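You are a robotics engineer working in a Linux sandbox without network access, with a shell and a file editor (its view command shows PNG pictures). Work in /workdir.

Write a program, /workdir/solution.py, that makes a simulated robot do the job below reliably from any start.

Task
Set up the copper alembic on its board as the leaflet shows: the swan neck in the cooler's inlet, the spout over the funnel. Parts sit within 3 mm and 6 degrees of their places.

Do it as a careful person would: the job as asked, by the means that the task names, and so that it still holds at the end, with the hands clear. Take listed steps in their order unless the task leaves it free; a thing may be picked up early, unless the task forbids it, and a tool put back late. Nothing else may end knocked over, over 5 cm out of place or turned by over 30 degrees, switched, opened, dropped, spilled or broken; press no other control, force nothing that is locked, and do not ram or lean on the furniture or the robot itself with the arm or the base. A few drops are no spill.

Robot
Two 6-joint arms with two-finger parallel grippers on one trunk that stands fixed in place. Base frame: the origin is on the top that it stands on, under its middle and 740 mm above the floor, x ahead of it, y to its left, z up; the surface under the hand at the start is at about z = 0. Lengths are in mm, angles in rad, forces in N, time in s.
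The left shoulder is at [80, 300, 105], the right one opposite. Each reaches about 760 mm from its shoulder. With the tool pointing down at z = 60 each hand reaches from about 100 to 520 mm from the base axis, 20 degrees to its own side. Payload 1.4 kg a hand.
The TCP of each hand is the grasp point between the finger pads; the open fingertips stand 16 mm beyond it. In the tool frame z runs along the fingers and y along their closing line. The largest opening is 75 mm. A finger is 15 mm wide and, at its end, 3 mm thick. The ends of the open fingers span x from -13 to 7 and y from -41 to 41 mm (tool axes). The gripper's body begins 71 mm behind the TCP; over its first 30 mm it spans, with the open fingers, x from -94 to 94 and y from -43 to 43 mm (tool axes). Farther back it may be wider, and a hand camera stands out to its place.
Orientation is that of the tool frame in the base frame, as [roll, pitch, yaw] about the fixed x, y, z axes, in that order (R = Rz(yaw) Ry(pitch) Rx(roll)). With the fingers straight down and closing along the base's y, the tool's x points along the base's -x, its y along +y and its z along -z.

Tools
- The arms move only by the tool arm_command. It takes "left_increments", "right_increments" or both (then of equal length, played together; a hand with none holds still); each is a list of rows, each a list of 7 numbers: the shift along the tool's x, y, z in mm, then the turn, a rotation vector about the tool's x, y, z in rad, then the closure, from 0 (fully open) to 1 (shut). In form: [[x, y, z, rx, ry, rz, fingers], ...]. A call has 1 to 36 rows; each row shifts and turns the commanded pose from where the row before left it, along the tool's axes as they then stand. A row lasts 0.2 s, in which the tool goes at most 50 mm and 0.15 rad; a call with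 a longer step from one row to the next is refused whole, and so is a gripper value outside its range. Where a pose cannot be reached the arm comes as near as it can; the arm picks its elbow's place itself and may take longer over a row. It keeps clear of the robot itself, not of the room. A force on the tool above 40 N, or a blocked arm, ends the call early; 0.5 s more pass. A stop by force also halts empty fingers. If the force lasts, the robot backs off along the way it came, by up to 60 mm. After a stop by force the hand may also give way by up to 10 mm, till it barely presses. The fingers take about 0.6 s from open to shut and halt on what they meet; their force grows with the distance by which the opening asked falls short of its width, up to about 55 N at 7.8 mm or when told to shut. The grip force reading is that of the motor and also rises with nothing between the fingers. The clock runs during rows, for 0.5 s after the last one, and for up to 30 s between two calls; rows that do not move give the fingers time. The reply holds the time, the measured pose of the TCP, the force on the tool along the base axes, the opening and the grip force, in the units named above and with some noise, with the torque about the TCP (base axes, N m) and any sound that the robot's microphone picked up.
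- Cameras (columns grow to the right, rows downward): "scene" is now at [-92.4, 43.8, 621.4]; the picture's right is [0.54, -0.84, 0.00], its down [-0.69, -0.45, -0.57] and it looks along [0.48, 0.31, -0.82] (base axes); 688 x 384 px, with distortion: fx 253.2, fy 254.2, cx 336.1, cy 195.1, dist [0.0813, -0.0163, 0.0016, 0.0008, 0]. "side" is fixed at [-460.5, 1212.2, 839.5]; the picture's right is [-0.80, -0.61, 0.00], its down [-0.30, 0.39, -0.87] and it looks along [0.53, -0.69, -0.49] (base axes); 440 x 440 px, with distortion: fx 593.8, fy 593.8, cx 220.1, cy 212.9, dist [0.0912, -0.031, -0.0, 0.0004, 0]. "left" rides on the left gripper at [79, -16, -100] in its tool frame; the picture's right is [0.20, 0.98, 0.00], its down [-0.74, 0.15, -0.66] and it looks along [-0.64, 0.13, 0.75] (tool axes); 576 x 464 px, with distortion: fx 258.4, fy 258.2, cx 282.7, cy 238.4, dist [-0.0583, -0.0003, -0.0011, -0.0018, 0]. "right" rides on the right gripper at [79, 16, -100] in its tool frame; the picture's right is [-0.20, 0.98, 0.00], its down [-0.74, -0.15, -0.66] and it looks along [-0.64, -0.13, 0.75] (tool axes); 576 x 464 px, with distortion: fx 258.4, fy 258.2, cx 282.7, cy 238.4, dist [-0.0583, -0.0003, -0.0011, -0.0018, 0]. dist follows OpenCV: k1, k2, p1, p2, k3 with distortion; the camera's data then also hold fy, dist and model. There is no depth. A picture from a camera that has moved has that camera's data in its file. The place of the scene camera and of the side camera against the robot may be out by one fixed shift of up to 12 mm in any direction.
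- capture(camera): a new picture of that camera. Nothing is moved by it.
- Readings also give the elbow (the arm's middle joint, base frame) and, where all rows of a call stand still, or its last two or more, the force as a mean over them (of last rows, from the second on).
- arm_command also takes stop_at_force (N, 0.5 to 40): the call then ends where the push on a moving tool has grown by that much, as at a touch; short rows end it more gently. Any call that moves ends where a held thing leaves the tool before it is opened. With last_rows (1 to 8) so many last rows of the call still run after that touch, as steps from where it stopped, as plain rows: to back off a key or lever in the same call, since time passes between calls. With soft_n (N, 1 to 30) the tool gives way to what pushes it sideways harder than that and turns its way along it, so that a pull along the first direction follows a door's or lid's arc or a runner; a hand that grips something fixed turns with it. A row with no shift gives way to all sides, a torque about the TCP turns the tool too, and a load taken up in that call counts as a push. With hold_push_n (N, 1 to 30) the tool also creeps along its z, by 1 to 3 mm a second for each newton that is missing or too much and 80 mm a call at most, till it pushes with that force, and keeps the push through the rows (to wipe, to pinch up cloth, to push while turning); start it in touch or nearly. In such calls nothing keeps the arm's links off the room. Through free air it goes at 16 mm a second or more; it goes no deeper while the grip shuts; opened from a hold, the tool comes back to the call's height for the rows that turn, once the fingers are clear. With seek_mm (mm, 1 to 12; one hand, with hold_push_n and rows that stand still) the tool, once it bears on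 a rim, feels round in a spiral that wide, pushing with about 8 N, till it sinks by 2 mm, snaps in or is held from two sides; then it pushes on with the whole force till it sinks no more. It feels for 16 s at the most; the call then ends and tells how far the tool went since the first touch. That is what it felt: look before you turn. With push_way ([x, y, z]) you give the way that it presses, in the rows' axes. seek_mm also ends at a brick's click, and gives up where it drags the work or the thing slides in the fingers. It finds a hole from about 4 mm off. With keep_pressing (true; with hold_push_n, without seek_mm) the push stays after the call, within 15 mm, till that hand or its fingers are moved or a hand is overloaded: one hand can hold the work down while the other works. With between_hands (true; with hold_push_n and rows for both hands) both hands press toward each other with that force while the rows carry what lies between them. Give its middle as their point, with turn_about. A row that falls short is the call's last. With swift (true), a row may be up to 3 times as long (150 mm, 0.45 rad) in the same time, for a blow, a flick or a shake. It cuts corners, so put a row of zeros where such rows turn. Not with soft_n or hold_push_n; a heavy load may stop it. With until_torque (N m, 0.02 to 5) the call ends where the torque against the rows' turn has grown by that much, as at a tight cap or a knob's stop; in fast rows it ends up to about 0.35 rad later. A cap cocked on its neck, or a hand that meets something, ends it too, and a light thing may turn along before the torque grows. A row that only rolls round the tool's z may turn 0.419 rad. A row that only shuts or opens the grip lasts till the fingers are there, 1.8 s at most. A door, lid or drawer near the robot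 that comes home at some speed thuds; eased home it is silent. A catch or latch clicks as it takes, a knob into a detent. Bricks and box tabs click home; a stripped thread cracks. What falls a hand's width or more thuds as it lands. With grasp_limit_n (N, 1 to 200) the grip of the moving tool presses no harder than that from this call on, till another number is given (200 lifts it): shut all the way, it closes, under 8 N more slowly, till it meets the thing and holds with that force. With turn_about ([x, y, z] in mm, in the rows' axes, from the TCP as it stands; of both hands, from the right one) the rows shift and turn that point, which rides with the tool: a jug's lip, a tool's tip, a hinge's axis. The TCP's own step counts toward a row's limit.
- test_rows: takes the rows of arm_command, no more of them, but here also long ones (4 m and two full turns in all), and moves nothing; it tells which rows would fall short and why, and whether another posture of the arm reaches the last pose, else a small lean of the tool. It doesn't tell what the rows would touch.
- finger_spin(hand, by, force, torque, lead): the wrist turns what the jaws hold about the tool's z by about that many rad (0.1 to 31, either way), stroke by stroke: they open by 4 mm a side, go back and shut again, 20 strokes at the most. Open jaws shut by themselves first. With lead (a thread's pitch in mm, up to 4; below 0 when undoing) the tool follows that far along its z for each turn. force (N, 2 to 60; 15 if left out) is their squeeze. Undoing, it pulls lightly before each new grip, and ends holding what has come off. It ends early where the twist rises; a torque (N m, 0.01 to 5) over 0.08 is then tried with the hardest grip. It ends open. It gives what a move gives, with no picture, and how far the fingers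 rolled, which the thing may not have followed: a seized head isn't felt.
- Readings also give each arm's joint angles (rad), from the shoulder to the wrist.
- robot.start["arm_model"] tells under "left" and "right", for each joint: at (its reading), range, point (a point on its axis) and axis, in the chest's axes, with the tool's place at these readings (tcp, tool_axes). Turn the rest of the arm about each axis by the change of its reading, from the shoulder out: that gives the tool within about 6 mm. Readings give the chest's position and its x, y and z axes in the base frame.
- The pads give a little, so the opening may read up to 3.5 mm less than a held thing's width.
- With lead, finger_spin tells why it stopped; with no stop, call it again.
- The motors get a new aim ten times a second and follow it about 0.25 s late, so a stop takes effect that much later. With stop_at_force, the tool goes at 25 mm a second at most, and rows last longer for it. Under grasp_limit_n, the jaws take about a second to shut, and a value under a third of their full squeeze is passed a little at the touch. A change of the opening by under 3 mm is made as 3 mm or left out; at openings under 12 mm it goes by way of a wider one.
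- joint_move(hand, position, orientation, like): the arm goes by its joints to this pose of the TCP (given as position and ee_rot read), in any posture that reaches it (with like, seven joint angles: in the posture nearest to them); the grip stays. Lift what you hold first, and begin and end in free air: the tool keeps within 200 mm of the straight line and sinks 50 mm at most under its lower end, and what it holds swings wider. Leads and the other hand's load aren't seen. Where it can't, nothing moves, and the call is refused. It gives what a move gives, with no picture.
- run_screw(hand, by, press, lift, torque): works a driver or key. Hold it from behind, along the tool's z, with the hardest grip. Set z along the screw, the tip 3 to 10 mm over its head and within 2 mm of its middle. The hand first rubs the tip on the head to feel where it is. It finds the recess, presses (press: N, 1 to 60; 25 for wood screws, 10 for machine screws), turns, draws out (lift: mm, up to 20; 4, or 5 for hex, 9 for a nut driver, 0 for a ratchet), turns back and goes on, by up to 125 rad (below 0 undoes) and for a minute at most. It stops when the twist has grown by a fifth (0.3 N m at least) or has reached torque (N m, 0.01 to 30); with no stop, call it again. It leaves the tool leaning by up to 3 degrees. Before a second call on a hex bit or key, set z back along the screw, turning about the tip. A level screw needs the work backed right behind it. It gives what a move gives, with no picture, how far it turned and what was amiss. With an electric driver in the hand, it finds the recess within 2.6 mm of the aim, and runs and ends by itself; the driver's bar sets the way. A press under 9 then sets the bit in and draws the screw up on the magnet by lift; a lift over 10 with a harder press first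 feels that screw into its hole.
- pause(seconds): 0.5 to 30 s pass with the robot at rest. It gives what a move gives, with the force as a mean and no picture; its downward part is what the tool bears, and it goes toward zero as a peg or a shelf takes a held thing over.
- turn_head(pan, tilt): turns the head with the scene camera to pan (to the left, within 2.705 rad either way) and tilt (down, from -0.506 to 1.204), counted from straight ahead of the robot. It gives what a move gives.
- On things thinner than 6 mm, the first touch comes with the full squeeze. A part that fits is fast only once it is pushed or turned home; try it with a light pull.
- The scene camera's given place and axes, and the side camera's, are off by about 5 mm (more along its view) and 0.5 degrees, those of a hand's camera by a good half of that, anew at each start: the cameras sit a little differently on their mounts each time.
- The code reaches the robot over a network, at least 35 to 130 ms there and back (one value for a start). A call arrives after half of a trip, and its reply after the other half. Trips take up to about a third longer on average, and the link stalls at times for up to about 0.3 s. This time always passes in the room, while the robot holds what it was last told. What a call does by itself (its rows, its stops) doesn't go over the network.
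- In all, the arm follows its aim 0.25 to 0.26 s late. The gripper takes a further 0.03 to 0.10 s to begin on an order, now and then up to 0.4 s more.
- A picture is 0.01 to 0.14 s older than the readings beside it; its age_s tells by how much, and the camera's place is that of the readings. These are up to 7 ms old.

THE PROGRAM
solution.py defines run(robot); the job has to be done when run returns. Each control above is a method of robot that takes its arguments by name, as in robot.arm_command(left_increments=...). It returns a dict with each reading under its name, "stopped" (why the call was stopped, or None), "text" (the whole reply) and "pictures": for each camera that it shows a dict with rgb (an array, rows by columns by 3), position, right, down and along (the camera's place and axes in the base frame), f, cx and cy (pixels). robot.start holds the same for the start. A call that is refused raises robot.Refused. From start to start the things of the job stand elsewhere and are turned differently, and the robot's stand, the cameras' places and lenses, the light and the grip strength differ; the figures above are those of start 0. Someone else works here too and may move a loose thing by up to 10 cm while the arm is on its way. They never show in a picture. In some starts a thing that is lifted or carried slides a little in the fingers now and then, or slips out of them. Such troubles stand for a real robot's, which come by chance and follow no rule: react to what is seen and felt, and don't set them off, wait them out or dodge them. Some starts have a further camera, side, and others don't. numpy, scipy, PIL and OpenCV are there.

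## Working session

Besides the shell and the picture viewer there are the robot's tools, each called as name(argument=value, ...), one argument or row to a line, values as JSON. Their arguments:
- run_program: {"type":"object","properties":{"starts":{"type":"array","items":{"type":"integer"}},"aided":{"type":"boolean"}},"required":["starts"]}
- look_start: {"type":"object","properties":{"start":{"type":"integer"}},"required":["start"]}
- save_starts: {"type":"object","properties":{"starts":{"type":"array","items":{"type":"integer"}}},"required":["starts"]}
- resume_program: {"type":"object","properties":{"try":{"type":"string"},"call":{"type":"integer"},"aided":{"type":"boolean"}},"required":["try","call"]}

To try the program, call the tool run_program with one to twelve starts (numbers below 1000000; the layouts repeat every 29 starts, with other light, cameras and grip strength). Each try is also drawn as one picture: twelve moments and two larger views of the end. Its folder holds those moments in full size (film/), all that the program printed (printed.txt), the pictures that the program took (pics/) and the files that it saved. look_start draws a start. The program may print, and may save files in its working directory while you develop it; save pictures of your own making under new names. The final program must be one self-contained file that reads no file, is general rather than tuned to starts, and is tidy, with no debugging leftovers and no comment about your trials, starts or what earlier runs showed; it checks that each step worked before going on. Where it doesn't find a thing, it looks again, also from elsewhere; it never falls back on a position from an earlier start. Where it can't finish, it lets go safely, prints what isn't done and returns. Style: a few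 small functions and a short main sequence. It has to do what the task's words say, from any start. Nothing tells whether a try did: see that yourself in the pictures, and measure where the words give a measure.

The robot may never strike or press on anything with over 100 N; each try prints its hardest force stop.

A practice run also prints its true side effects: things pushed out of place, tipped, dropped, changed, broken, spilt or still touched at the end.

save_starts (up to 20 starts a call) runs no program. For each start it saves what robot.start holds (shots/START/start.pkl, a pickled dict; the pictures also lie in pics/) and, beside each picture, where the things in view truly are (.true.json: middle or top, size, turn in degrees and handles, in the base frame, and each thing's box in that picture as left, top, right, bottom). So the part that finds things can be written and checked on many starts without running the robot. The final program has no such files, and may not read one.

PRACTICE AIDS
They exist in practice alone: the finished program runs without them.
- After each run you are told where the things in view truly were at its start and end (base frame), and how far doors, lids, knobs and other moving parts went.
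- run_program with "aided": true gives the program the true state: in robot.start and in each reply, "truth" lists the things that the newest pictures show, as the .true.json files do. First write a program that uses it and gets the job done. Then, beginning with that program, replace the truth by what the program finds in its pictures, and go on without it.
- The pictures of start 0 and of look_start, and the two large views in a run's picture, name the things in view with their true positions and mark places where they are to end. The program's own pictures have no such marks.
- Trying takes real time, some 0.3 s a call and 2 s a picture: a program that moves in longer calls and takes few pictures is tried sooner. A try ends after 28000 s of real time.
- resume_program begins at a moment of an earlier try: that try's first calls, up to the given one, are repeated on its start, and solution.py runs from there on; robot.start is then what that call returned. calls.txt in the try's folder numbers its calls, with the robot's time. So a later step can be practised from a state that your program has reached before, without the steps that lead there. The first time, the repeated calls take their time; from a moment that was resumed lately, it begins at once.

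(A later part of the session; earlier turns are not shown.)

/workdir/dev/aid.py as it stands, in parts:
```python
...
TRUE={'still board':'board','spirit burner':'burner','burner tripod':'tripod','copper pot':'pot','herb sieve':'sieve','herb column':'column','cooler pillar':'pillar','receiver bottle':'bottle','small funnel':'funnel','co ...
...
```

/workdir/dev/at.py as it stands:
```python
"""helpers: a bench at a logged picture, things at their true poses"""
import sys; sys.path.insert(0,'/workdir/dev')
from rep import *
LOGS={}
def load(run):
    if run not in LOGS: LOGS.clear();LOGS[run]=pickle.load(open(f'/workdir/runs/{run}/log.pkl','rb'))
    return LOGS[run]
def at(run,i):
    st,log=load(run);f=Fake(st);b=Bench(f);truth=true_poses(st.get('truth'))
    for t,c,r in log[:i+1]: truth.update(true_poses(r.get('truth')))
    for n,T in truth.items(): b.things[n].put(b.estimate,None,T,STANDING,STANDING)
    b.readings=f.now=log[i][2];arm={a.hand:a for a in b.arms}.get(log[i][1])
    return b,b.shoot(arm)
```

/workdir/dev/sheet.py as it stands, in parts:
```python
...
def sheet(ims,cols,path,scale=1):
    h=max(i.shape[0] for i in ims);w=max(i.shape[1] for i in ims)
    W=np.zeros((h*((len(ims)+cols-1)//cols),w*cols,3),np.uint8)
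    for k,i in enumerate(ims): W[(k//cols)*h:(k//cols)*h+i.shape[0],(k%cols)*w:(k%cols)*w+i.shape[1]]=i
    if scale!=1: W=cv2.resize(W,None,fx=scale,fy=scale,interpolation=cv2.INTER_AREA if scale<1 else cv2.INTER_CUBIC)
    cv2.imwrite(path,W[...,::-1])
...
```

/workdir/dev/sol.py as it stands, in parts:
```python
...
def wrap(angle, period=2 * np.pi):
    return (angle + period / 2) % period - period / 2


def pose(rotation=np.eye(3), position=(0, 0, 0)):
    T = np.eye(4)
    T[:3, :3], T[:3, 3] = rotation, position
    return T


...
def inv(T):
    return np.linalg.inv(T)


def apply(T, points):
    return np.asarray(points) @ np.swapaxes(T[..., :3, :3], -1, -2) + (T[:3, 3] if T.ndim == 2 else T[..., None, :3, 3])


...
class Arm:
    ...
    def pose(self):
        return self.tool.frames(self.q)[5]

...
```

```bash
cd /workdir; cat runs/019_start75/trace.txt | cut -c1-170 | head -230; echo; cat runs/019_start75/printed.txt | cut -c1-250 | head -50
```

```text
-- seek board call 9 pic 3
   guess 71 [375.4  38.4   0.  -87.2] on None
-- seek leaflet call 9 pic 3
   guess 132 [613.4 -28.5   0.    0.4] on None
-- seek other kit call 31 pic 11
   guess 31 [360.4 602.2   0.    1.1] on None
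   guess -25 [508.5 724.1   0.    4.4] on None
   guess -85 [427.  456.7   0.   -0.2] on None
   guess -124 [427.  456.5   0.   -0.2] on None
   guess -126 [426.9 456.6   0.   -0.2] on None
   guess -111 [363.2 583.1   0.   -0.4] on None
   guess -109 [715.3 625.3   0.   -0.3] on None
-- seek pot call 52 pic 18
   guess 137 [225.  346.3   0.    0.3] on None
      weak pot 139 0.42 slip 1 pic 18
-- seek helmet rest call 52 pic 18
   guess 73 [ 371.8 -305.1    0.    97.1] on None
-- seek glass rest call 52 pic 18
   guess 66 [ 187.9 -282.6    0.    99.3] on None
      weak glass rest 91 0.42 slip 1 pic 18
-- seek tripod call 52 pic 18
   guess 262 [193.4 198.2   0.   92.5] on None
-- seek pillar call 52 pic 18
   guess 90 [ 379.1 -359.3   25.3  -82.9] on helmet rest
-- seek helmet call 52 pic 18
   guess 91 [ 516.  -337.2   -3.7  -81.9] on None
-- seek cooler call 52 pic 18
   guess 41 [ 274.8 -309.3    0.     2.2] on None
   guess 49 [ 274.9 -309.4    0.     2.2] on None
      weak cooler 108 0.38 slip 1 pic 19
-- seek column call 55 pic 19
   guess 70 [538.4 259.9   0.   -0.1] on None
-- seek sieve call 55 pic 19
   guess 86 [407.  286.6   0.    0.4] on None
-- seek bottle call 55 pic 19
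   guess 62 [ 394.2 -434.6    0.     0.1] on None
-- seek funnel call 55 pic 19
   guess 135 [ 184.5 -252.1   20.7   99.8] on glass rest
-- seek thermometer call 55 pic 19
   guess 74 [ 193.5 -311.3    8.1  -80.4] on glass rest
-- seek burner call 55 pic 19
   guess 90 [143.2  49.5   0.   -0.1] on None
-- take burner call 57 pic 20
   plan right merit 0.60 tilt 21 Grip(y=0, z=28, width=50, opening=70, merit=1.0) False
-- put burner call 73 pic 25
   plan merit 0.65 False
   side 7.87 height 39.94 2
   side 3.43 height 16.81 2
   side 0.61 height 8.50 2
   side 1.11 height 0.33 2
   release side 0.56 height 3.33 force [-0.9, -2.0, -2.3]
      weak burner 59 0.42 slip 1 pic 35
   DONE burner est [ 0.7 -0.3  0.5  1.   0.3] true [-69.   20.6  15. ] 407s unknowns 188
-- take tripod call 121 pic 36
   plan right merit 0.84 tilt 28 Grip(y=39, z=80, width=16, opening=42, merit=1.0) False
-- put tripod call 138 pic 41
   plan merit 0.87 False
-- recover no free way call 138 pic 41
-- put tripod call 139 pic 41
   plan merit 0.87 False
   side 13.52 height 76.83 2
-- recover out of reach call 144 pic 43
-- put tripod call 146 pic 43
   plan merit 0.50 True
   side 19.19 height 43.03 1
   side 0.27 height 15.55 1
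   side 0.96 height 14.87 1
   side 0.31 height 16.37 1
   side 0.16 height 1.57 1
   release side 0.25 height 0.77 force [-0.2, 2.0, 0.9]
-- take tripod call 187 pic 50
   plan left merit 0.87 tilt 28 Grip(y=39, z=80, width=16, opening=42, merit=1.0) False
-- put tripod call 201 pic 55
   plan merit 0.89 False
   side 10.26 height 53.71 2
   side 0.59 height 15.54 2
   side 0.75 height 12.39 2
   side 0.54 height 12.19 2
   side 0.51 height 12.11 2
   side 0.24 height 12.10 2
   side 0.43 height 11.94 2
   side 0.61 height 11.97 2
   side 0.90 height 11.88 2
   side 1.01 height 11.89 2
-- recover the tripod does not go in call 264 pic 75
-- put tripod call 267 pic 75
   plan merit 0.88 False
   side 13.27 height 61.46 2
   side 0.99 height 15.66 2
   side 0.56 height 15.87 2
   side 1.29 height 11.77 2
   side 2.50 height 12.61 2
   side 0.96 height 17.76 2
   side 0.82 height 12.10 2
   side 0.90 height 12.01 2
   side 0.72 height 11.82 2
   side 0.88 height 11.72 2
-- recover the tripod does not go in call 330 pic 95
-- put tripod call 333 pic 95
   plan merit 0.87 False
   side 13.89 height 58.09 2
   side 3.93 height 13.80 2
   side 2.50 height 16.34 2
   side 0.21 height 16.04 2
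   side 0.83 height 1.70 2
   release side 0.19 height 0.75 force [0.1, -0.6, -0.6]
   DONE tripod est [-0.4  0.6  0.  -0.1  0.1] true [-71.   21.7  11. ] 631s unknowns 356
-- take pot call 377 pic 108
   plan left merit 0.93 tilt 28 Grip(y=0, z=90, width=55, opening=75.0, merit=1.0) False
-- put pot call 391 pic 113
   plan merit 0.98 False
   side 3.90 height 40.07 2
   side 1.95 height 11.50 2
   side 0.69 height 12.03 2
   side 0.97 height 11.12 2
   side 0.35 height 1.55 2
   release side 0.28 height 0.42 force [1.2, 0.4, -1.8]
   DONE pot est [-0.1 -0.2  0.2 -0.2 -0.1] true [-71.   21.7  83. ] 683s unknowns 374
-- take sieve call 444 pic 126
   plan left merit 0.76 tilt 28 Grip(y=0, z=39.5, width=14, opening=44, merit=1.0) False
-- put sieve call 458 pic 131
   plan merit 0.74 False
-- recover stopped in row 10 (left hand): the held thing left the tool; the commanded pose is now the measured one call 459 pic 131
-- seek sieve call 466 pic 134
   guess 1 [240.4 529.4   0.    1.6] on None
   guess -16 [252.2 523.4   0.    0.1] on None
   guess -40 [252.3 523.2   0.    0.1] on None
   guess -49 [249.7 544.3   0.   -0.3] on None
   guess -57 [401.8 279.9   0.    0.5] on None
   guess -54 [233.4 529.4   0.    0.1] on None
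   guess -54 [234.1 529.2   0.    0.2] on None
      weak sieve 48 0.09 slip 1 pic 142
-- recover the sieve is not seen call 489 pic 142
-- seek sieve call 495 pic 145
   guess 4 [253.  523.5   0.    0.1] on None
   guess -10 [239.5 499.7   0.    0.2] on None
   guess -8 [499.8 218.5   0.    0.1] on None
   guess -7 [493.3 229.8   0.    0. ] on None
   guess -7 [494.5 229.2   0.    0. ] on None
   guess -7 [492.8 230.6   0.    0.1] on None
   guess -8 [494.7 228.9   0.    0. ] on None
      weak sieve 48 0.09 slip 1 pic 153
-- recover the sieve is not seen call 518 pic 153
-- seek sieve call 524 pic 156
   guess 0 [247.1 518.    0.    0.3] on None
   guess -15 [490. 195.   0.  -0.] on None
   guess -8 [498.8 217.8   0.   -0.1] on None
   guess -6 [501.5 220.    0.    0.1] on None
   guess -5 [506.  217.6   0.    0. ] on None
      weak board 57 0.41 slip 1 pic 161
   guess 9 [499.4 220.4   0.   -0. ] on None
   guess 22 [498.8 220.    0.   -0. ] on None
      weak sieve 83 0.40 slip 1 pic 162
      weak sieve 101 0.32 slip 1 pic 162
-- take sieve call 544 pic 163
   plan left merit 0.50 tilt 35 Grip(y=0, z=39.5, width=14, opening=44, merit=1.0) False
      weak sieve 202 0.28 slip 1 pic 165
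      weak sieve 201 0.28 slip 5 pic 165
-- recover the sieve is not seen call 549 pic 165
-- seek sieve call 556 pic 168
   guess -2 [246.3 516.8   0.    0.1] on None
   guess -11 [499.7 218.9  -0.   -0.2] on None
   guess -11 [499.7 218.9  -0.   -0.2] on None
   guess -1 [499.  220.7   0.   -0.1] on None
   guess -0 [499.4 220.1  -0.   -0.1] on None
   guess 15 [499.1 220.   -0.   -0.1] on None
      weak sieve 95 0.38 slip 1 pic 173
      weak sieve 44 0.38 slip 1 pic 173
-- take sieve call 573 pic 174
   plan left merit 0.48 tilt 35 Grip(y=0, z=39.5, width=14, opening=44, merit=1.0) False
      weak sieve 210 0.28 slip 1 pic 176
      weak sieve 212 0.28 slip 5 pic 176
-- recover the sieve is not seen call 578 pic 176
-- seek sieve call 585 pic 179
   guess 5 [252.5 524.1   0.    0. ] on None
   guess -12 [253.1 524.3   0.    0.2] on None
   guess -15 [499.7 220.4   0.   -0.2] on None
   guess -14 [499.7 220.4   0.   -0.2] on None
   guess -14 [499.7 220.4   0.   -0.2] on None
   guess -15 [499.7 220.4   0.   -0.2] on None
   guess -11 [ 624.5 -211.1    0.     0.1] on None
-- take sieve call 608 pic 187
   plan left merit 0.49 tilt 35 Grip(y=0, z=39.5, width=14, opening=44, merit=1.0) False
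      weak sieve 210 0.28 slip 1 pic 189
      weak sieve 207 0.28 slip 5 pic 189
-- recover the sieve is not seen call 613 pic 189
-- seek sieve call 620 pic 192
   guess 2 [258.6 556.4   0.    0.2] on None
   guess -20 [499.7 220.4   0.   -0.2] on None
   guess -15 [499.7 220.4   0.   -0.2] on None
   guess -13 [501.5 217.    0.   -0.1] on None
   guess -18 [502.4 216.9   0.   -0. ] on None
   guess -13 [502.3 217.1   0.   -0.4] on None
      weak board 76 0.33 slip 1 pic 198
   guess -6 [488.1 221.4   0.    0.6] on None
-- take sieve call 643 pic 200
   plan left merit 0.48 tilt 35 Grip(y=0, z=39.5, width=14, opening=44, merit=1.0) False
      weak sieve 207 0.27 slip 1 pic 202
      weak sieve 205 0.27 slip 5 pic 202
-- recover the sieve is not seen call 648 pic 202
-- seek sieve call 655 pic 205
   guess -1 [272.7 545.4   0.   -0.3] on None
   guess -13 [499.7 220.4   0.   -0.2] on None
   guess -10 [251.3 522.3   0.    0.1] on None
   guess -13 [499.7 220.4   0.   -0.2] on None
   guess -13 [499.7 220.4   0.   -0.2] on None
   guess -14 [499.7 220.4   0.   -0.2] on None
   guess -14 [500.2 218.6   0.   -0.3] on None
-- take sieve call 678 pic 213
   plan left merit 0.48 tilt 35 Grip(y=0, z=39.5, width=14, opening=44, merit=1.0) False
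      weak sieve 204 0.29 slip 1 pic 215
      weak sieve 206 0.29 slip 5 pic 215
-- recover the sieve is not seen call 683 pic 215
-- seek sieve call 690 pic 218
   guess 1 [249.3 544.    0.    0.2] on None
   guess -4 [499.5 219.    0.   -0.2] on None
   guess 1 [493.5 220.7   0.   -0.1] on None
   guess 2 [499.8 219.1   0.    0.1] on None
   guess 5 [493.5 218.6   0.   -0.3] on None
   guess -5 [493.3 221.4   0.    0. ] on None
   guess -5 [503.1 220.9   0.   -0. ] on None
-- take sieve call 713 pic 226
   plan left merit 0.48 tilt 35 Grip(y=0, z=39.5, width=14, opening=44, merit=1.0) False
      weak sieve 211 0.26 slip 1 pic 228
      weak sieve 210 0.26 slip 5 pic 228
-- recover the sieve is not seen call 718 pic 228
-- seek sieve call 725 pic 231
   guess 0 [281.2 557.2   0.   -0.2] on None
   guess -7 [254.5 525.4   0.    0.3] on None
   guess -15 [503.4 217.3  -0.   -0.3] on None

   [50 seek other kit] right hand out of reach, approached as far as the arm can: row 31 (row 31: the arm would meet the other arm; short by 11.0 mm and 0.017 rad)
tripod: no free way
   [141 put tripod] right hand out of reach, approached as far as the arm can: row 15 (row 15: the arm can't take that pose from this posture; short by 22.0 mm and 0.052 rad)
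tripod: out of reach
tripod: the tripod does not go in
tripod: the tripod does not go in
   [459 put sieve] stopped in row 10 (left hand): the held thing left the tool; the commanded pose is now the measured one
sieve: stopped in row 10 (left hand): the held thing left the tool; the commanded pose is now the measured one
sieve: the sieve is not seen
sieve: the sieve is not seen
sieve: the sieve is not seen
sieve: the sieve is not seen
sieve: the sieve is not seen
sieve: the sieve is not seen
sieve: the sieve is not seen
sieve: the sieve is not seen
sieve: the sieve is not seen
Stopped: the sieve could not be seated.
Not in place: sieve, column, pillar, bottle, funnel, cooler, helmet, thermometer
calls 778 pics 250 1205s
```

View /workdir/runs/019_start75/film.png

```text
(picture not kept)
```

```bash
cd /workdir; export OMP_NUM_THREADS=1 OPENBLAS_NUM_THREADS=1; cat > /tmp/t.py <<'E'
import sys; sys.path.insert(0,'/workdir/dev')
from at import *
st,log=load('019_start75')
ims=[lab(log[i][2]['pictures'][log[i][1]]['rgb'][::-1,::-1] if log[i][1]!='scene' else log[i][2]['pictures'][log[i][1]]['rgb'],f'{i} {log[i][0]} {log[i][1]}') for i in (2,9,10,129,130,164)]
sheet(ims,3,'/tmp/a.png',.9)
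for t in log[164][2]['truth']: print({k:v for k,v in t.items() if k!='box'})
E
python /tmp/t.py | cut -c1-220; sed -n 452,462p runs/019_start75/calls.txt | cut -c1-200
```

```text
{'name': 'still board', 'centre': [381.0, 44.0, 12.0], 'size': [270.0, 150.0, 23.0], 'yaw': -87.0, 'tilt': 0, 'foot_top_z': [0.0, 23.0]}
{'name': 'spirit burner', 'centre': [398.0, 114.0, 41.0], 'size': [50.0, 50.0, 52.0], 'yaw': 165.0, 'tilt': 0, 'foot_top_z': [15.0, 67.0]}
{'name': 'burner tripod', 'centre': [399.0, 116.0, 51.0], 'size': [94.0, 94.0, 80.0], 'yaw': 153.0, 'tilt': 0, 'foot_top_z': [11.0, 91.0]}
{'name': 'copper pot', 'centre': [399.0, 116.0, 129.0], 'size': [102.0, 102.0, 92.0], 'yaw': 108.0, 'tilt': 0, 'foot_top_z': [83.0, 175.0]}
{'name': 'herb sieve', 'centre': [503.0, 228.0, 19.0], 'size': [55.0, 55.0, 42.0], 'yaw': 170.0, 'tilt': 133, 'foot_top_z': [-18.0, 55.0]}
{'name': 'herb column', 'centre': [539.0, 267.0, 31.0], 'size': [65.0, 65.0, 62.0], 'yaw': -167.0, 'tilt': 0, 'foot_top_z': [0.0, 62.0]}
{'name': 'cooler pillar', 'centre': [386.0, -349.0, 84.0], 'size': [32.0, 32.0, 116.0], 'yaw': -82.0, 'tilt': 0, 'foot_top_z': [26.0, 142.0]}
{'name': 'receiver bottle', 'centre': [401.0, -422.0, 30.0], 'size': [40.0, 40.0, 60.0], 'yaw': 140.0, 'tilt': 0, 'foot_top_z': [0.0, 60.0]}
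{'name': 'small funnel', 'centre': [191.0, -244.0, 42.0], 'size': [38.0, 36.0, 44.0], 'yaw': -80.0, 'tilt': 0, 'foot_top_z': [20.0, 64.0]}
{'name': 'coil cooler', 'centre': [283.0, -316.0, 50.0], 'size': [58.0, 90.0, 100.0], 'yaw': 1.0, 'tilt': 0, 'foot_top_z': [0.0, 100.0]}
{'name': 'swan neck helmet', 'centre': [530.0, -381.0, 30.0], 'size': [178.0, 58.0, 79.0], 'yaw': -81.0, 'tilt': 6, 'foot_top_z': [-18.0, 79.0]}
{'name': 'still thermometer', 'centre': [201.0, -303.0, 58.0], 'size': [18.0, 18.0, 100.0], 'yaw': -80.0, 'tilt': 0, 'foot_top_z': [8.0, 108.0]}
{'name': 'stepped side', 'centre': [495.0, 465.0, 92.0], 'size': [16.0, 186.0, 184.0], 'yaw': 180.0, 'tilt': 0, 'foot_top_z': [0.0, 184.0]}
{'name': 'stepped side', 'centre': [430.0, 465.0, 92.0], 'size': [16.0, 186.0, 184.0], 'yaw': 180.0, 'tilt': 0, 'foot_top_z': [0.0, 184.0]}
{'name': 'essence phial', 'centre': [369.0, 465.0, 38.0], 'size': [28.0, 28.0, 76.0], 'yaw': -90.0, 'tilt': 0, 'foot_top_z': [0.0, 76.0]}
{'name': 'leaflet', 'centre': [589.0, -30.0, 133.0], 'size': [420.0, 193.0, 265.0], 'yaw': -90.0, 'tilt': 0, 'foot_top_z': [0.0, 265.0]}
452 830.9 s arm_command
453 831.0 s capture
454 832.4 s arm_command
455 833.1 s arm_command
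456 835.3 s arm_command
457 837.1 s arm_command
458 837.2 s capture
459 840.4 s arm_command
460 843.4 s arm_command
461 845.1 s turn_head
462 845.1 s capture
```

View /tmp/a.png

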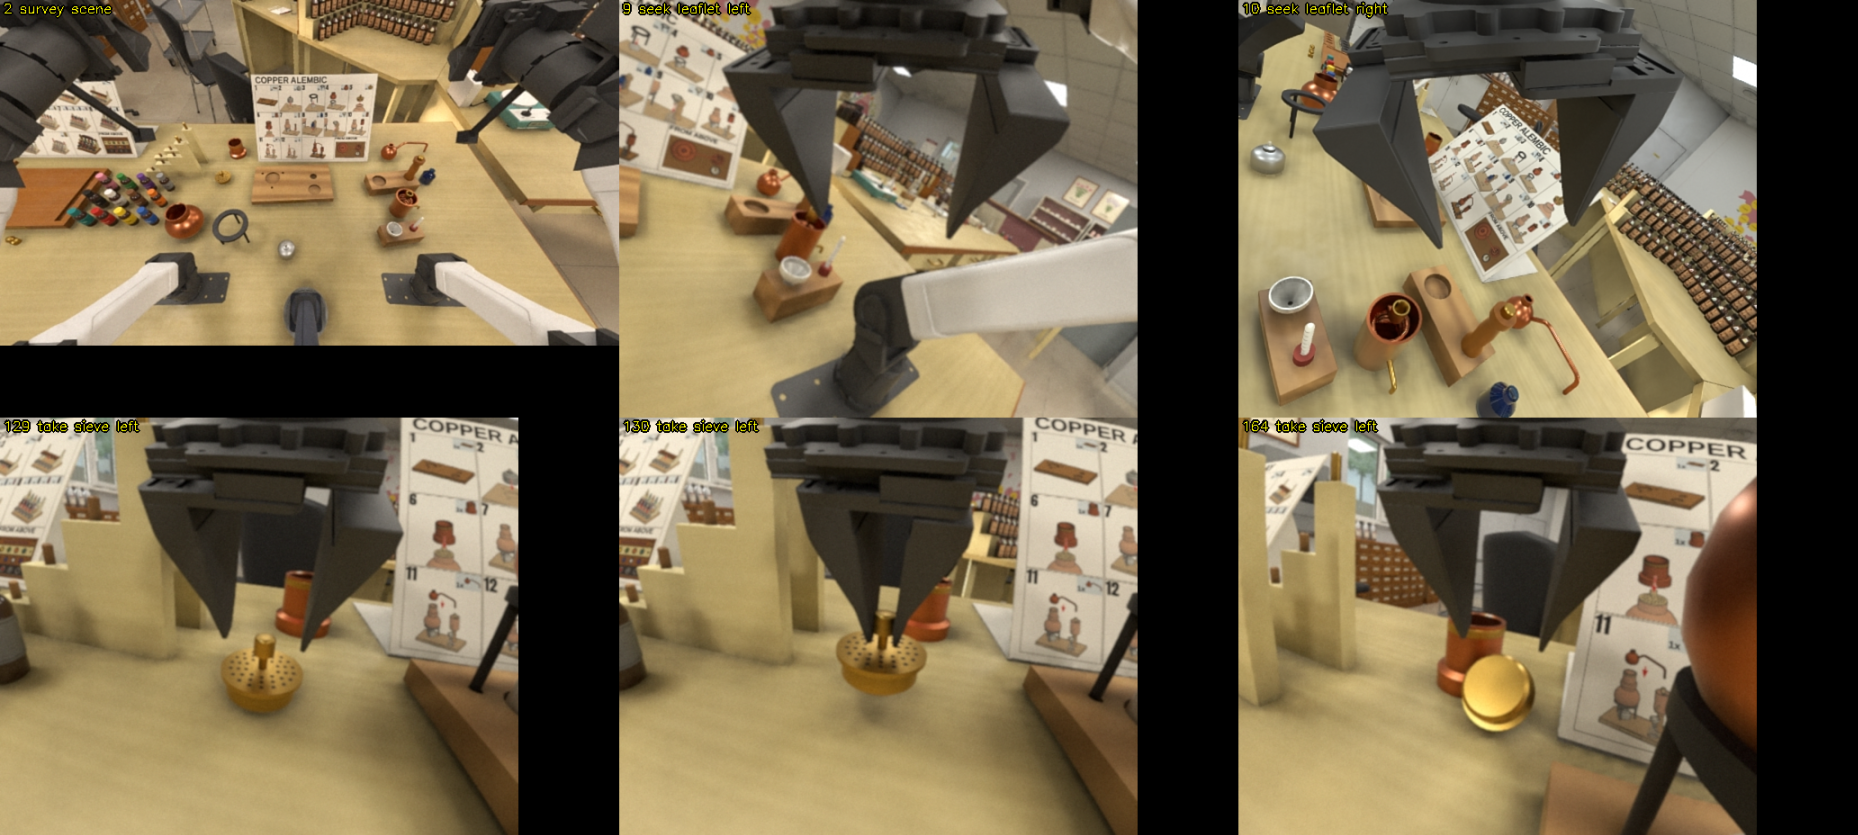

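```bash
cd /workdir; export OMP_NUM_THREADS=1 OPENBLAS_NUM_THREADS=1; cat > /tmp/t.py <<'E'
import sys; sys.path.insert(0,'/workdir/dev')
from at import *
st,log=load('019_start75')
for i in range(55,108,2):
    tr={t['name']:t for j in (i,i+1) for t in log[j][2].get('truth',[])}
    if 'burner tripod' not in tr: continue
    t=tr['burner tripod'];b=tr.get('still board');r=log[i][2]
    print(i,log[i][0],log[i][1],t['centre'],t['yaw'],t['tilt'],t['foot_top_z'],b and (b['centre'],b['yaw']),r['left_wrist_force'],r['left_position'],r['left_width'])
ims=[lab(log[i][2]['pictures'][log[i][1]]['rgb'][::-1,::-1],f'{i} {log[i][0]} {log[i][1]}') for i in (63,64,103,104)]
sheet(ims,2,'/tmp/a.png',1.3)
E
python /tmp/t.py | cut -c1-220
```

```text
55 put tripod left [403.0, 108.0, 104.0] 164.0 2 [62.0, 147.0] ([381.0, 44.0, 12.0], -87.0) [-0.2, 1.1, -0.2] [408.2, 152.4, 139.7] 14.3
57 put tripod left [399.0, 116.0, 67.0] 163.0 0 [26.0, 107.0] ([381.0, 44.0, 12.0], -87.0) [0.1, -0.5, -1.9] [404.8, 158.0, 103.2] 14.3
59 put tripod left [399.0, 115.0, 63.0] 164.0 0 [23.0, 104.0] ([381.0, 44.0, 12.0], -87.0) [-0.9, 0.2, -1.5] [404.1, 157.0, 100.2] 14.3
61 put tripod left [398.0, 115.0, 63.0] 164.0 0 [23.0, 103.0] ([381.0, 44.0, 12.0], -87.0) [-2.1, 1.3, -3.3] [403.8, 157.3, 99.7] 14.3
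63 put tripod left [398.0, 115.0, 63.0] 164.0 0 [23.0, 103.0] ([381.0, 44.0, 12.0], -87.0) [-1.8, 1.6, -1.1] [403.8, 157.0, 99.6] 14.3
65 put tripod left [398.0, 115.0, 63.0] 164.0 0 [23.0, 103.0] ([381.0, 44.0, 12.0], -87.0) [-0.8, 0.3, -2.4] [404.1, 158.1, 99.7] 14.3
67 put tripod left [398.0, 115.0, 63.0] 164.0 0 [23.0, 103.0] ([381.0, 44.0, 12.0], -87.0) [0.1, 0.9, 0.7] [404.0, 157.1, 99.3] 14.3
69 put tripod left [399.0, 115.0, 63.0] 163.0 0 [23.0, 103.0] ([381.0, 44.0, 12.0], -87.0) [-3.4, 1.6, -0.4] [404.6, 158.0, 99.3] 14.3
71 put tripod left [399.0, 115.0, 63.0] 163.0 0 [23.0, 103.0] ([381.0, 44.0, 12.0], -87.0) [-1.6, 1.8, -0.1] [404.4, 156.4, 99.1] 14.3
73 put tripod left [399.0, 115.0, 63.0] 163.0 0 [23.0, 103.0] ([381.0, 44.0, 12.0], -87.0) [-1.1, 0.7, -0.5] [405.1, 157.5, 99.0] 14.3
75 put tripod left [409.0, 120.0, 113.0] 163.0 2 [71.0, 155.0] ([381.0, 44.0, 12.0], -87.0) [-0.8, 0.3, -1.6] [414.3, 161.4, 149.2] 13.9
77 put tripod left [398.0, 115.0, 67.0] 163.0 0 [27.0, 107.0] ([381.0, 44.0, 12.0], -87.0) [0.0, -0.3, -0.5] [403.7, 157.7, 103.2] 13.9
79 put tripod left [398.0, 116.0, 67.0] 163.0 0 [27.0, 107.0] ([381.0, 44.0, 12.0], -87.0) [1.0, 0.5, -0.4] [404.3, 157.6, 103.8] 13.9
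81 put tripod left [399.0, 115.0, 63.0] 163.0 0 [23.0, 103.0] ([381.0, 44.0, 12.0], -87.0) [2.1, 0.8, -2.0] [405.1, 157.1, 99.1] 13.9
83 put tripod left [396.0, 116.0, 64.0] 163.0 1 [23.0, 105.0] ([381.0, 44.0, 12.0], -87.0) [0.6, -0.7, -1.6] [402.3, 158.0, 100.5] 13.9
85 put tripod left [399.0, 115.0, 69.0] 163.0 0 [29.0, 109.0] ([381.0, 44.0, 12.0], -87.0) [0.3, -0.8, -0.4] [404.2, 156.9, 105.1] 13.9
87 put tripod left [399.0, 115.0, 63.0] 163.0 0 [23.0, 104.0] ([381.0, 44.0, 12.0], -87.0) [0.1, 1.1, -0.8] [404.4, 157.7, 99.4] 13.9
89 put tripod left [399.0, 115.0, 63.0] 163.0 0 [23.0, 104.0] ([381.0, 44.0, 12.0], -87.0) [-0.5, 0.1, -0.7] [404.8, 157.9, 99.5] 13.9
91 put tripod left [399.0, 115.0, 63.0] 163.0 0 [23.0, 103.0] ([381.0, 44.0, 12.0], -87.0) [-0.3, -0.1, 0.5] [405.1, 157.9, 99.1] 13.9
93 put tripod left [399.0, 115.0, 63.0] 163.0 0 [23.0, 103.0] ([381.0, 44.0, 12.0], -87.0) [-0.2, 0.3, -0.4] [405.0, 157.6, 98.6] 13.9
95 put tripod left [410.0, 116.0, 109.0] 159.0 4 [65.0, 153.0] ([381.0, 44.0, 12.0], -87.0) [-0.3, 0.7, -1.4] [414.1, 157.7, 145.7] 13.3
97 put tripod left [398.0, 115.0, 65.0] 160.0 0 [25.0, 105.0] ([381.0, 44.0, 12.0], -87.0) [0.7, -0.4, -1.9] [404.3, 157.0, 102.8] 13.3
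99 put tripod left [398.0, 114.0, 67.0] 155.0 0 [27.0, 108.0] ([381.0, 44.0, 12.0], -87.0) [0.8, -0.8, -0.4] [407.3, 156.8, 104.4] 13.3
101 put tripod left [398.0, 115.0, 67.0] 153.0 0 [27.0, 107.0] ([381.0, 44.0, 12.0], -87.0) [0.3, 0.0, -1.2] [409.2, 157.3, 104.1] 13.3
103 put tripod left [398.0, 116.0, 53.0] 153.0 0 [13.0, 93.0] ([381.0, 44.0, 12.0], -87.0) [1.0, -0.4, 0.1] [409.5, 157.4, 89.9] 13.3
105 put tripod left [399.0, 116.0, 51.0] 153.0 0 [11.0, 91.0] ([381.0, 44.0, 12.0], -87.0) [0.5, 0.3, -1.6] [399.9, 159.9, 109.6] 29.2
107 put tripod scene [399.0, 116.0, 51.0] 153.0 0 [11.0, 91.0] ([381.0, 44.0, 12.0], -87.0) [0.1, -0.6, -0.3] [325.2, 301.2, 461.4] 29.2
```

View /tmp/a.png

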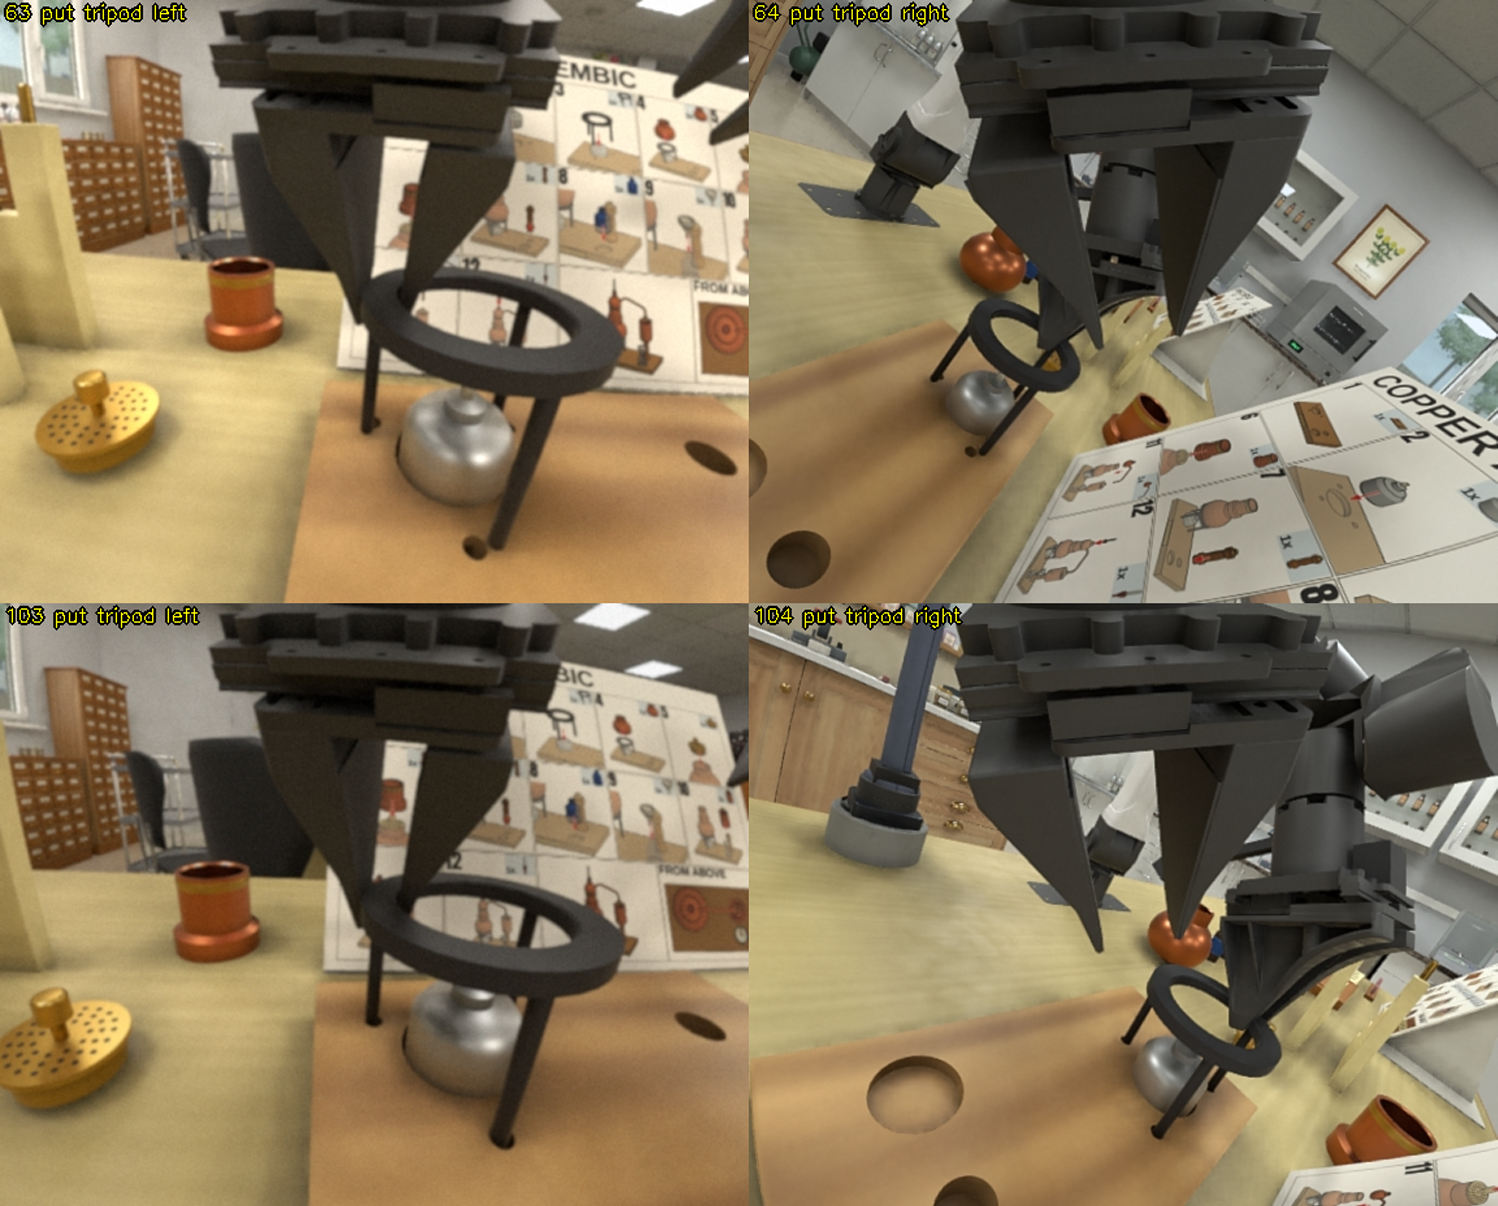

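```bash
cd /workdir; export OMP_NUM_THREADS=1 OPENBLAS_NUM_THREADS=1; cat > /tmp/t.py <<'E'
import sys; sys.path.insert(0,'/workdir/dev')
from at import *
st,log=load('019_start75')
for i in [2]+list(range(35,57)):
    tr={t['name']:t for t in log[i][2].get('truth',[])}
    if 'burner tripod' not in tr: continue
    t=tr['burner tripod'];r=log[i][2];h='right' if i<50 else 'left'
    print(i,log[i][0],log[i][1],t['centre'],t['yaw'],t['tilt'],r[h+'_position'],np.degrees(r[h+'_ee_rot']),r[h+'_width'])
ims=[lab(log[i][2]['pictures'][log[i][1]]['rgb'][::-1,::-1],f'{i} {log[i][0]} {log[i][1]}') for i in (39,40,48,49,53,54)]
sheet(ims,3,'/tmp/a.png',.9)
E
python /tmp/t.py | cut -c1-220
```

```text
2 survey scene [195.0, 204.0, 40.0] 93.0 0 [328.0, -299.1, 462.5] [ 0.11 85.94  0.  ] 75.1
35 put burner scene [195.0, 204.0, 40.0] 93.0 0 [324.5, -300.0, 464.0] [13.58 85.83 13.98] 64.9
36 take tripod scene [195.0, 204.0, 40.0] 93.0 0 [140.4, 161.0, 187.9] [178.19  32.83 -91.9 ] 40.8
37 take tripod right [195.0, 204.0, 40.0] 93.0 0 [140.4, 161.0, 187.9] [178.19  32.83 -91.9 ] 40.8
38 take tripod right [195.0, 204.0, 40.0] 93.0 0 [135.1, 190.5, 135.9] [177.9   32.49 -91.27] 40.8
39 take tripod right [195.0, 204.0, 40.0] 93.0 0 [133.1, 201.9, 112.3] [177.9   32.77 -91.62] 40.8
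40 take tripod right [193.0, 202.0, 64.0] 93.0 1 [133.8, 209.4, 120.5] [177.73  31.63 -91.9 ] 14.6
41 put tripod right [403.0, 114.0, 126.0] 36.0 10 [365.6, 159.4, 192.7] [ 169.19   37.18 -156.7 ] 13.9
42 put tripod left [403.0, 114.0, 126.0] 36.0 10 [365.6, 159.4, 192.7] [ 169.19   37.18 -156.7 ] 13.9
43 put tripod right [220.0, 23.0, 82.0] 107.0 2 [163.5, 24.3, 137.1] [-177.73   27.67  -86.29] 12.9
44 put tripod right [202.0, 27.0, 55.0] 110.0 0 [148.4, 27.4, 110.9] [-179.91   26.3   -84.8 ] 12.9
45 put tripod right [202.0, 27.0, 54.0] 110.0 0 [148.1, 28.2, 110.2] [-179.79   26.41  -84.68] 12.9
46 put tripod right [203.0, 26.0, 55.0] 110.0 0 [147.6, 27.4, 111.6] [-179.68   26.18  -84.63] 12.9
47 put tripod right [203.0, 26.0, 40.0] 110.0 0 [147.8, 27.2, 96.9] [-179.68   26.3   -84.63] 12.9
48 put tripod right [203.0, 26.0, 40.0] 110.0 0 [150.3, 19.4, 117.1] [-179.51   26.47  -84.68] 28.9
49 put tripod scene [203.0, 26.0, 40.0] 110.0 0 [326.6, -301.3, 460.5] [ 3.9  86.57  4.58] 28.9
50 take tripod scene [203.0, 26.0, 40.0] 110.0 0 [226.0, 93.9, 176.5] [177.62  27.79 113.39] 42.2
51 take tripod left [203.0, 26.0, 40.0] 110.0 0 [226.0, 93.9, 176.5] [177.62  27.79 113.39] 42.2
52 take tripod left [203.0, 26.0, 40.0] 110.0 0 [232.4, 68.8, 119.2] [178.82  26.47 112.7 ] 42.2
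53 take tripod left [203.0, 26.0, 40.0] 110.0 0 [237.7, 58.0, 97.6] [178.71  27.1  112.64] 42.2
54 take tripod left [200.0, 28.0, 60.0] 111.0 1 [240.7, 51.3, 99.7] [178.99  25.61 112.53] 14.3
55 put tripod left [403.0, 108.0, 104.0] 164.0 2 [408.2, 152.4, 139.7] [178.59  27.27 165.81] 14.3
56 put tripod right [403.0, 108.0, 104.0] 164.0 2 [408.2, 152.4, 139.7] [178.59  27.27 165.81] 14.3
```

View /tmp/a.png

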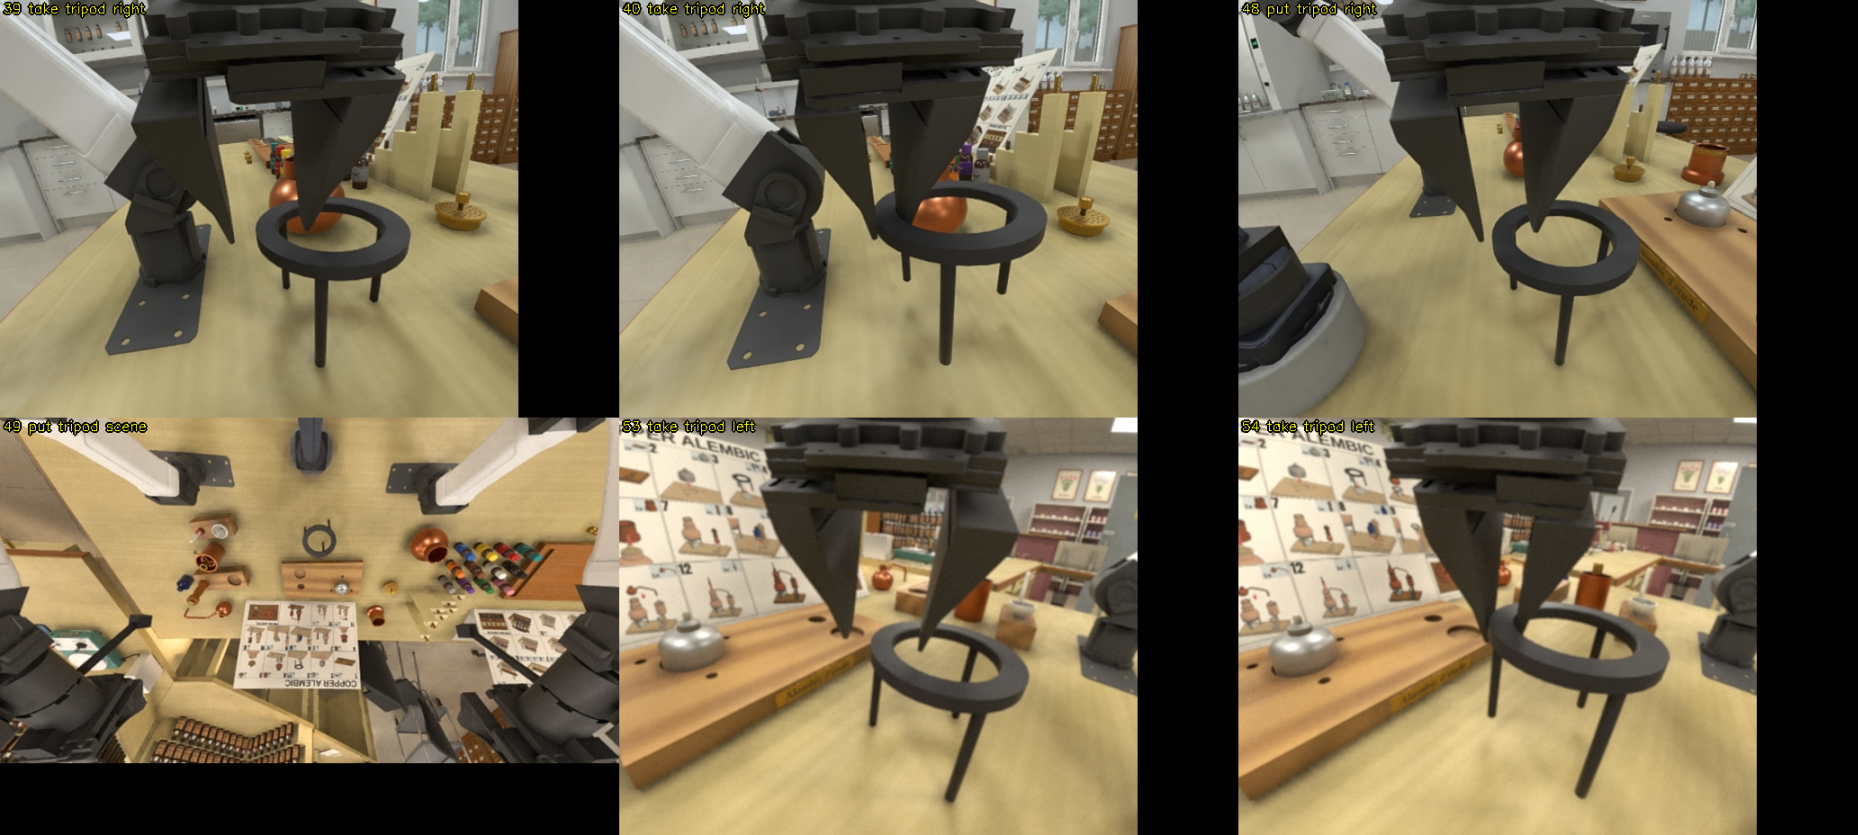

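```bash
cd /workdir; export OMP_NUM_THREADS=1 OPENBLAS_NUM_THREADS=1; cat > dev/slides.py <<'E'
"""python dev/slides.py RUN..: the held part's true middle in the tool's (read) frame at each own-camera picture"""
import sys; sys.path.insert(0,'/workdir/dev')
from at import *
NAME={v:k for k,v in TRUE.items()}
for run in sys.argv[1:]:
    st,log=load(run);print(run);prev=None;line=''
    for i,(tag,cam,r) in enumerate(log):
        if cam=='scene' or not tag.startswith(('take','put')): continue
        n=tag.split()[1];t=[t for t in r.get('truth',[]) if t['name']==NAME[n]]
        if not t or r[cam+'_grip_force']<8: continue
        t=t[0];T=pose(Rotation.from_euler('xyz',r[cam+'_ee_rot']).as_matrix(),r[cam+'_position'])
        v=np.r_[apply(inv(T),t['centre']),wrap(t['yaw']-np.degrees(r[cam+'_ee_rot'][2]),360),r[cam+'_width'],r[cam+'_grip_force']]
        if tag.startswith('take'): print(line);line='  %-12s w%.1f F%.0f:'%(n,v[4],v[5]);prev=v;k=0
        else:
            k+=1
            if k in(2,) or abs(v[4]-prev[4])>.25: line+=' [%d] d%s yaw%+.0f w%+.1f'%(i,(v-prev)[:3].round(),wrap(v[3]-prev[3],360),v[4]-prev[4]);prev=v
    print(line)
E
python dev/slides.py 019_start75 019_start61 019_start63 019_start65 018_start58 018_start63| cut -c1-250
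```

```text
019_start75

  burner       w49.0 F36: [27] d[-3.  6.  4.] yaw+0 w+0.0
  tripod       w14.6 F30: [41] d[-7. -6.  8.] yaw+8 w-0.7 [43] d[ 3. 13. -3.] yaw+1 w-1.0
  tripod       w14.3 F39: [57] d[-1.  3. -5.] yaw+0 w+0.0 [75] d[ 1. -0. -2.] yaw+1 w-0.4 [95] d[-0. -0.  1.] yaw-3 w-0.6
  pot          w55.1 F35: [115] d[ 4. -5. -3.] yaw-2 w+0.0
  sieve        w12.6 F35:
019_start61

  burner       w48.9 F36: [21] d[ 2.  6. -5.] yaw-0 w+0.0
  tripod       w14.7 F34: [36] d[ 7. -1.  2.] yaw+0 w+0.0
  pot          w55.5 F35: [54] d[-5.  4. -3.] yaw-0 w+0.0
  sieve        w12.6 F38: [78] d[ 0. -9.  3.] yaw+0 w+0.0
  column       w51.0 F36: [94] d[ 0. -9.  4.] yaw+2 w+0.0
  pillar       w30.9 F36: [109] d[-1. -5.  0.] yaw+1 w+0.0 [111] d[ 0. -0.  1.] yaw-0 w-0.3
  bottle       w39.0 F35: [122] d[-7.  3.  2.] yaw+0 w+0.0
  funnel       w37.2 F20: [144] d[ 1. -2.  0.] yaw-1 w+0.0
  cooler       w56.1 F37: [158] d[-3. -5.  1.] yaw+0 w+0.0
  helmet       w19.8 F36: [172] d[ 4. -7. -3.] yaw+5 w+0.0
  thermometer  w6.0 F16: [188] d[ 3. -1.  0.] yaw-1 w+0.0
019_start63

  burner       w48.6 F36: [22] d[-1. -9. -1.] yaw+1 w+0.0
  tripod       w15.0 F33: [36] d[ 2.  9. -0.] yaw+0 w+0.0
  pot          w55.0 F33: [58] d[-15.  15.   1.] yaw-1 w+0.0
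  sieve        w12.5 F34: [72] d[-4. 13. -0.] yaw+0 w+0.0
  column       w51.2 F34: [86] d[-1. 12. -1.] yaw-0 w+0.0
  pillar       w30.7 F37: [99] d[2. 1. 2.] yaw+1 w+0.0
  bottle       w39.0 F33: [110] d[-1.  1.  2.] yaw+0 w+0.0
  funnel       w35.8 F17: [124] d[-11.  -2.   3.] yaw-0 w+0.0
  cooler       w56.3 F34: [140] d[-13.  -2.   5.] yaw-2 w+0.0 [146] d[-1.  2.  1.] yaw+0 w-0.3
  helmet       w19.8 F38: [158] d[ -8. -12.  -2.] yaw+7 w+0.0
  thermometer  w6.1 F18: [172] d[-9. -7.  4.] yaw+1 w+0.0
019_start65

  burner       w48.9 F33: [20] d[ -5. -11.   3.] yaw-1 w+0.0
  tripod       w14.7 F32: [34] d[-7. -6.  6.] yaw-1 w+0.0
  pot          w55.2 F32: [48] d[ -5. -17.   4.] yaw-0 w+0.0
  sieve        w12.6 F33: [64] d[ -6. -14.   1.] yaw-4 w+0.0
  column       w51.2 F32: [82] d[-4.  2. -2.] yaw-0 w+0.0
  pillar       w30.7 F33: [95] d[ 3. -4.  3.] yaw-0 w+0.0
  bottle       w38.4 F34: [107] d[10.  7. -5.] yaw+0 w+0.0
  funnel       w36.3 F16: [119] d[  9.   5. -11.] yaw+0 w+0.0
  cooler       w56.8 F34: [136] d[ 1.  1. -2.] yaw-0 w+0.0
  cooler       w56.8 F34: [147] d[ 12.  -7. -17.] yaw+3 w+0.0
  helmet       w19.9 F33: [160] d[7. 4. 2.] yaw-2 w+0.0
  helmet       w19.9 F37: [172] d[ 0.  7. -2.] yaw-3 w+0.0
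  thermometer  w5.9 F18: [190] d[  1.  -2. -11.] yaw+1 w+0.0
018_start58

  burner       w48.8 F33: [21] d[ -6. -13.   1.] yaw+0 w+0.0
  tripod       w14.8 F32: [48] d[ 1. -7.  0.] yaw+3 w-0.6 [50] d[0. 2. 0.] yaw+0 w+0.0 [54] d[-1. -0. -0.] yaw+3 w-1.0
  pot          w54.8 F37: [68] d[  3. -14.  -2.] yaw+0 w+0.0
  sieve        w12.4 F36: [84] d[ -5. -11.  -1.] yaw+1 w+0.0
  column       w50.8 F33: [100] d[ -1. -10.  -1.] yaw-1 w+0.0
  pillar       w30.8 F38: [115] d[9. 1. 3.] yaw+1 w+0.0
  bottle       w38.6 F32: [128] d[ 7.  7. -5.] yaw-2 w+0.0
018_start63
```

```bash
cd /workdir; export OMP_NUM_THREADS=1 OPENBLAS_NUM_THREADS=1; cat > /tmp/t.py <<'E'
import sys; sys.path.insert(0,'/workdir/dev')
from at import *
ims=[]
for run in ('018_start58','019_start75'):
  st,log=load(run);first=None
  for i,(tag,cam,r) in enumerate(log):
    if cam=='scene' or not tag.startswith(('take','put')) or r[cam+'_grip_force']<8: continue
    im=r['pictures'][cam]['rgb'][::-1,::-1][150:400,170:420]
    if tag.startswith('take'): first=(i,im)
    elif first:
        a,b=[cv2.cvtColor(np.ascontiguousarray(x),cv2.COLOR_RGB2GRAY) for x in (first[1],im)]
        e=cv2.Canny(a,40,100)>0;o=cv2.resize(im,None,fx=2,fy=2).copy();ys,xs=np.nonzero(e);o[2*ys,2*xs]=(0,255,0)
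        ims.append(lab(o,f'{run[-2:]} {first[0]}->{i} {tag}'));first=None
sheet(ims,4,'/tmp/a.png',.9)
E
python /tmp/t.py | cut -c1-220
```

```text
(no output)
```

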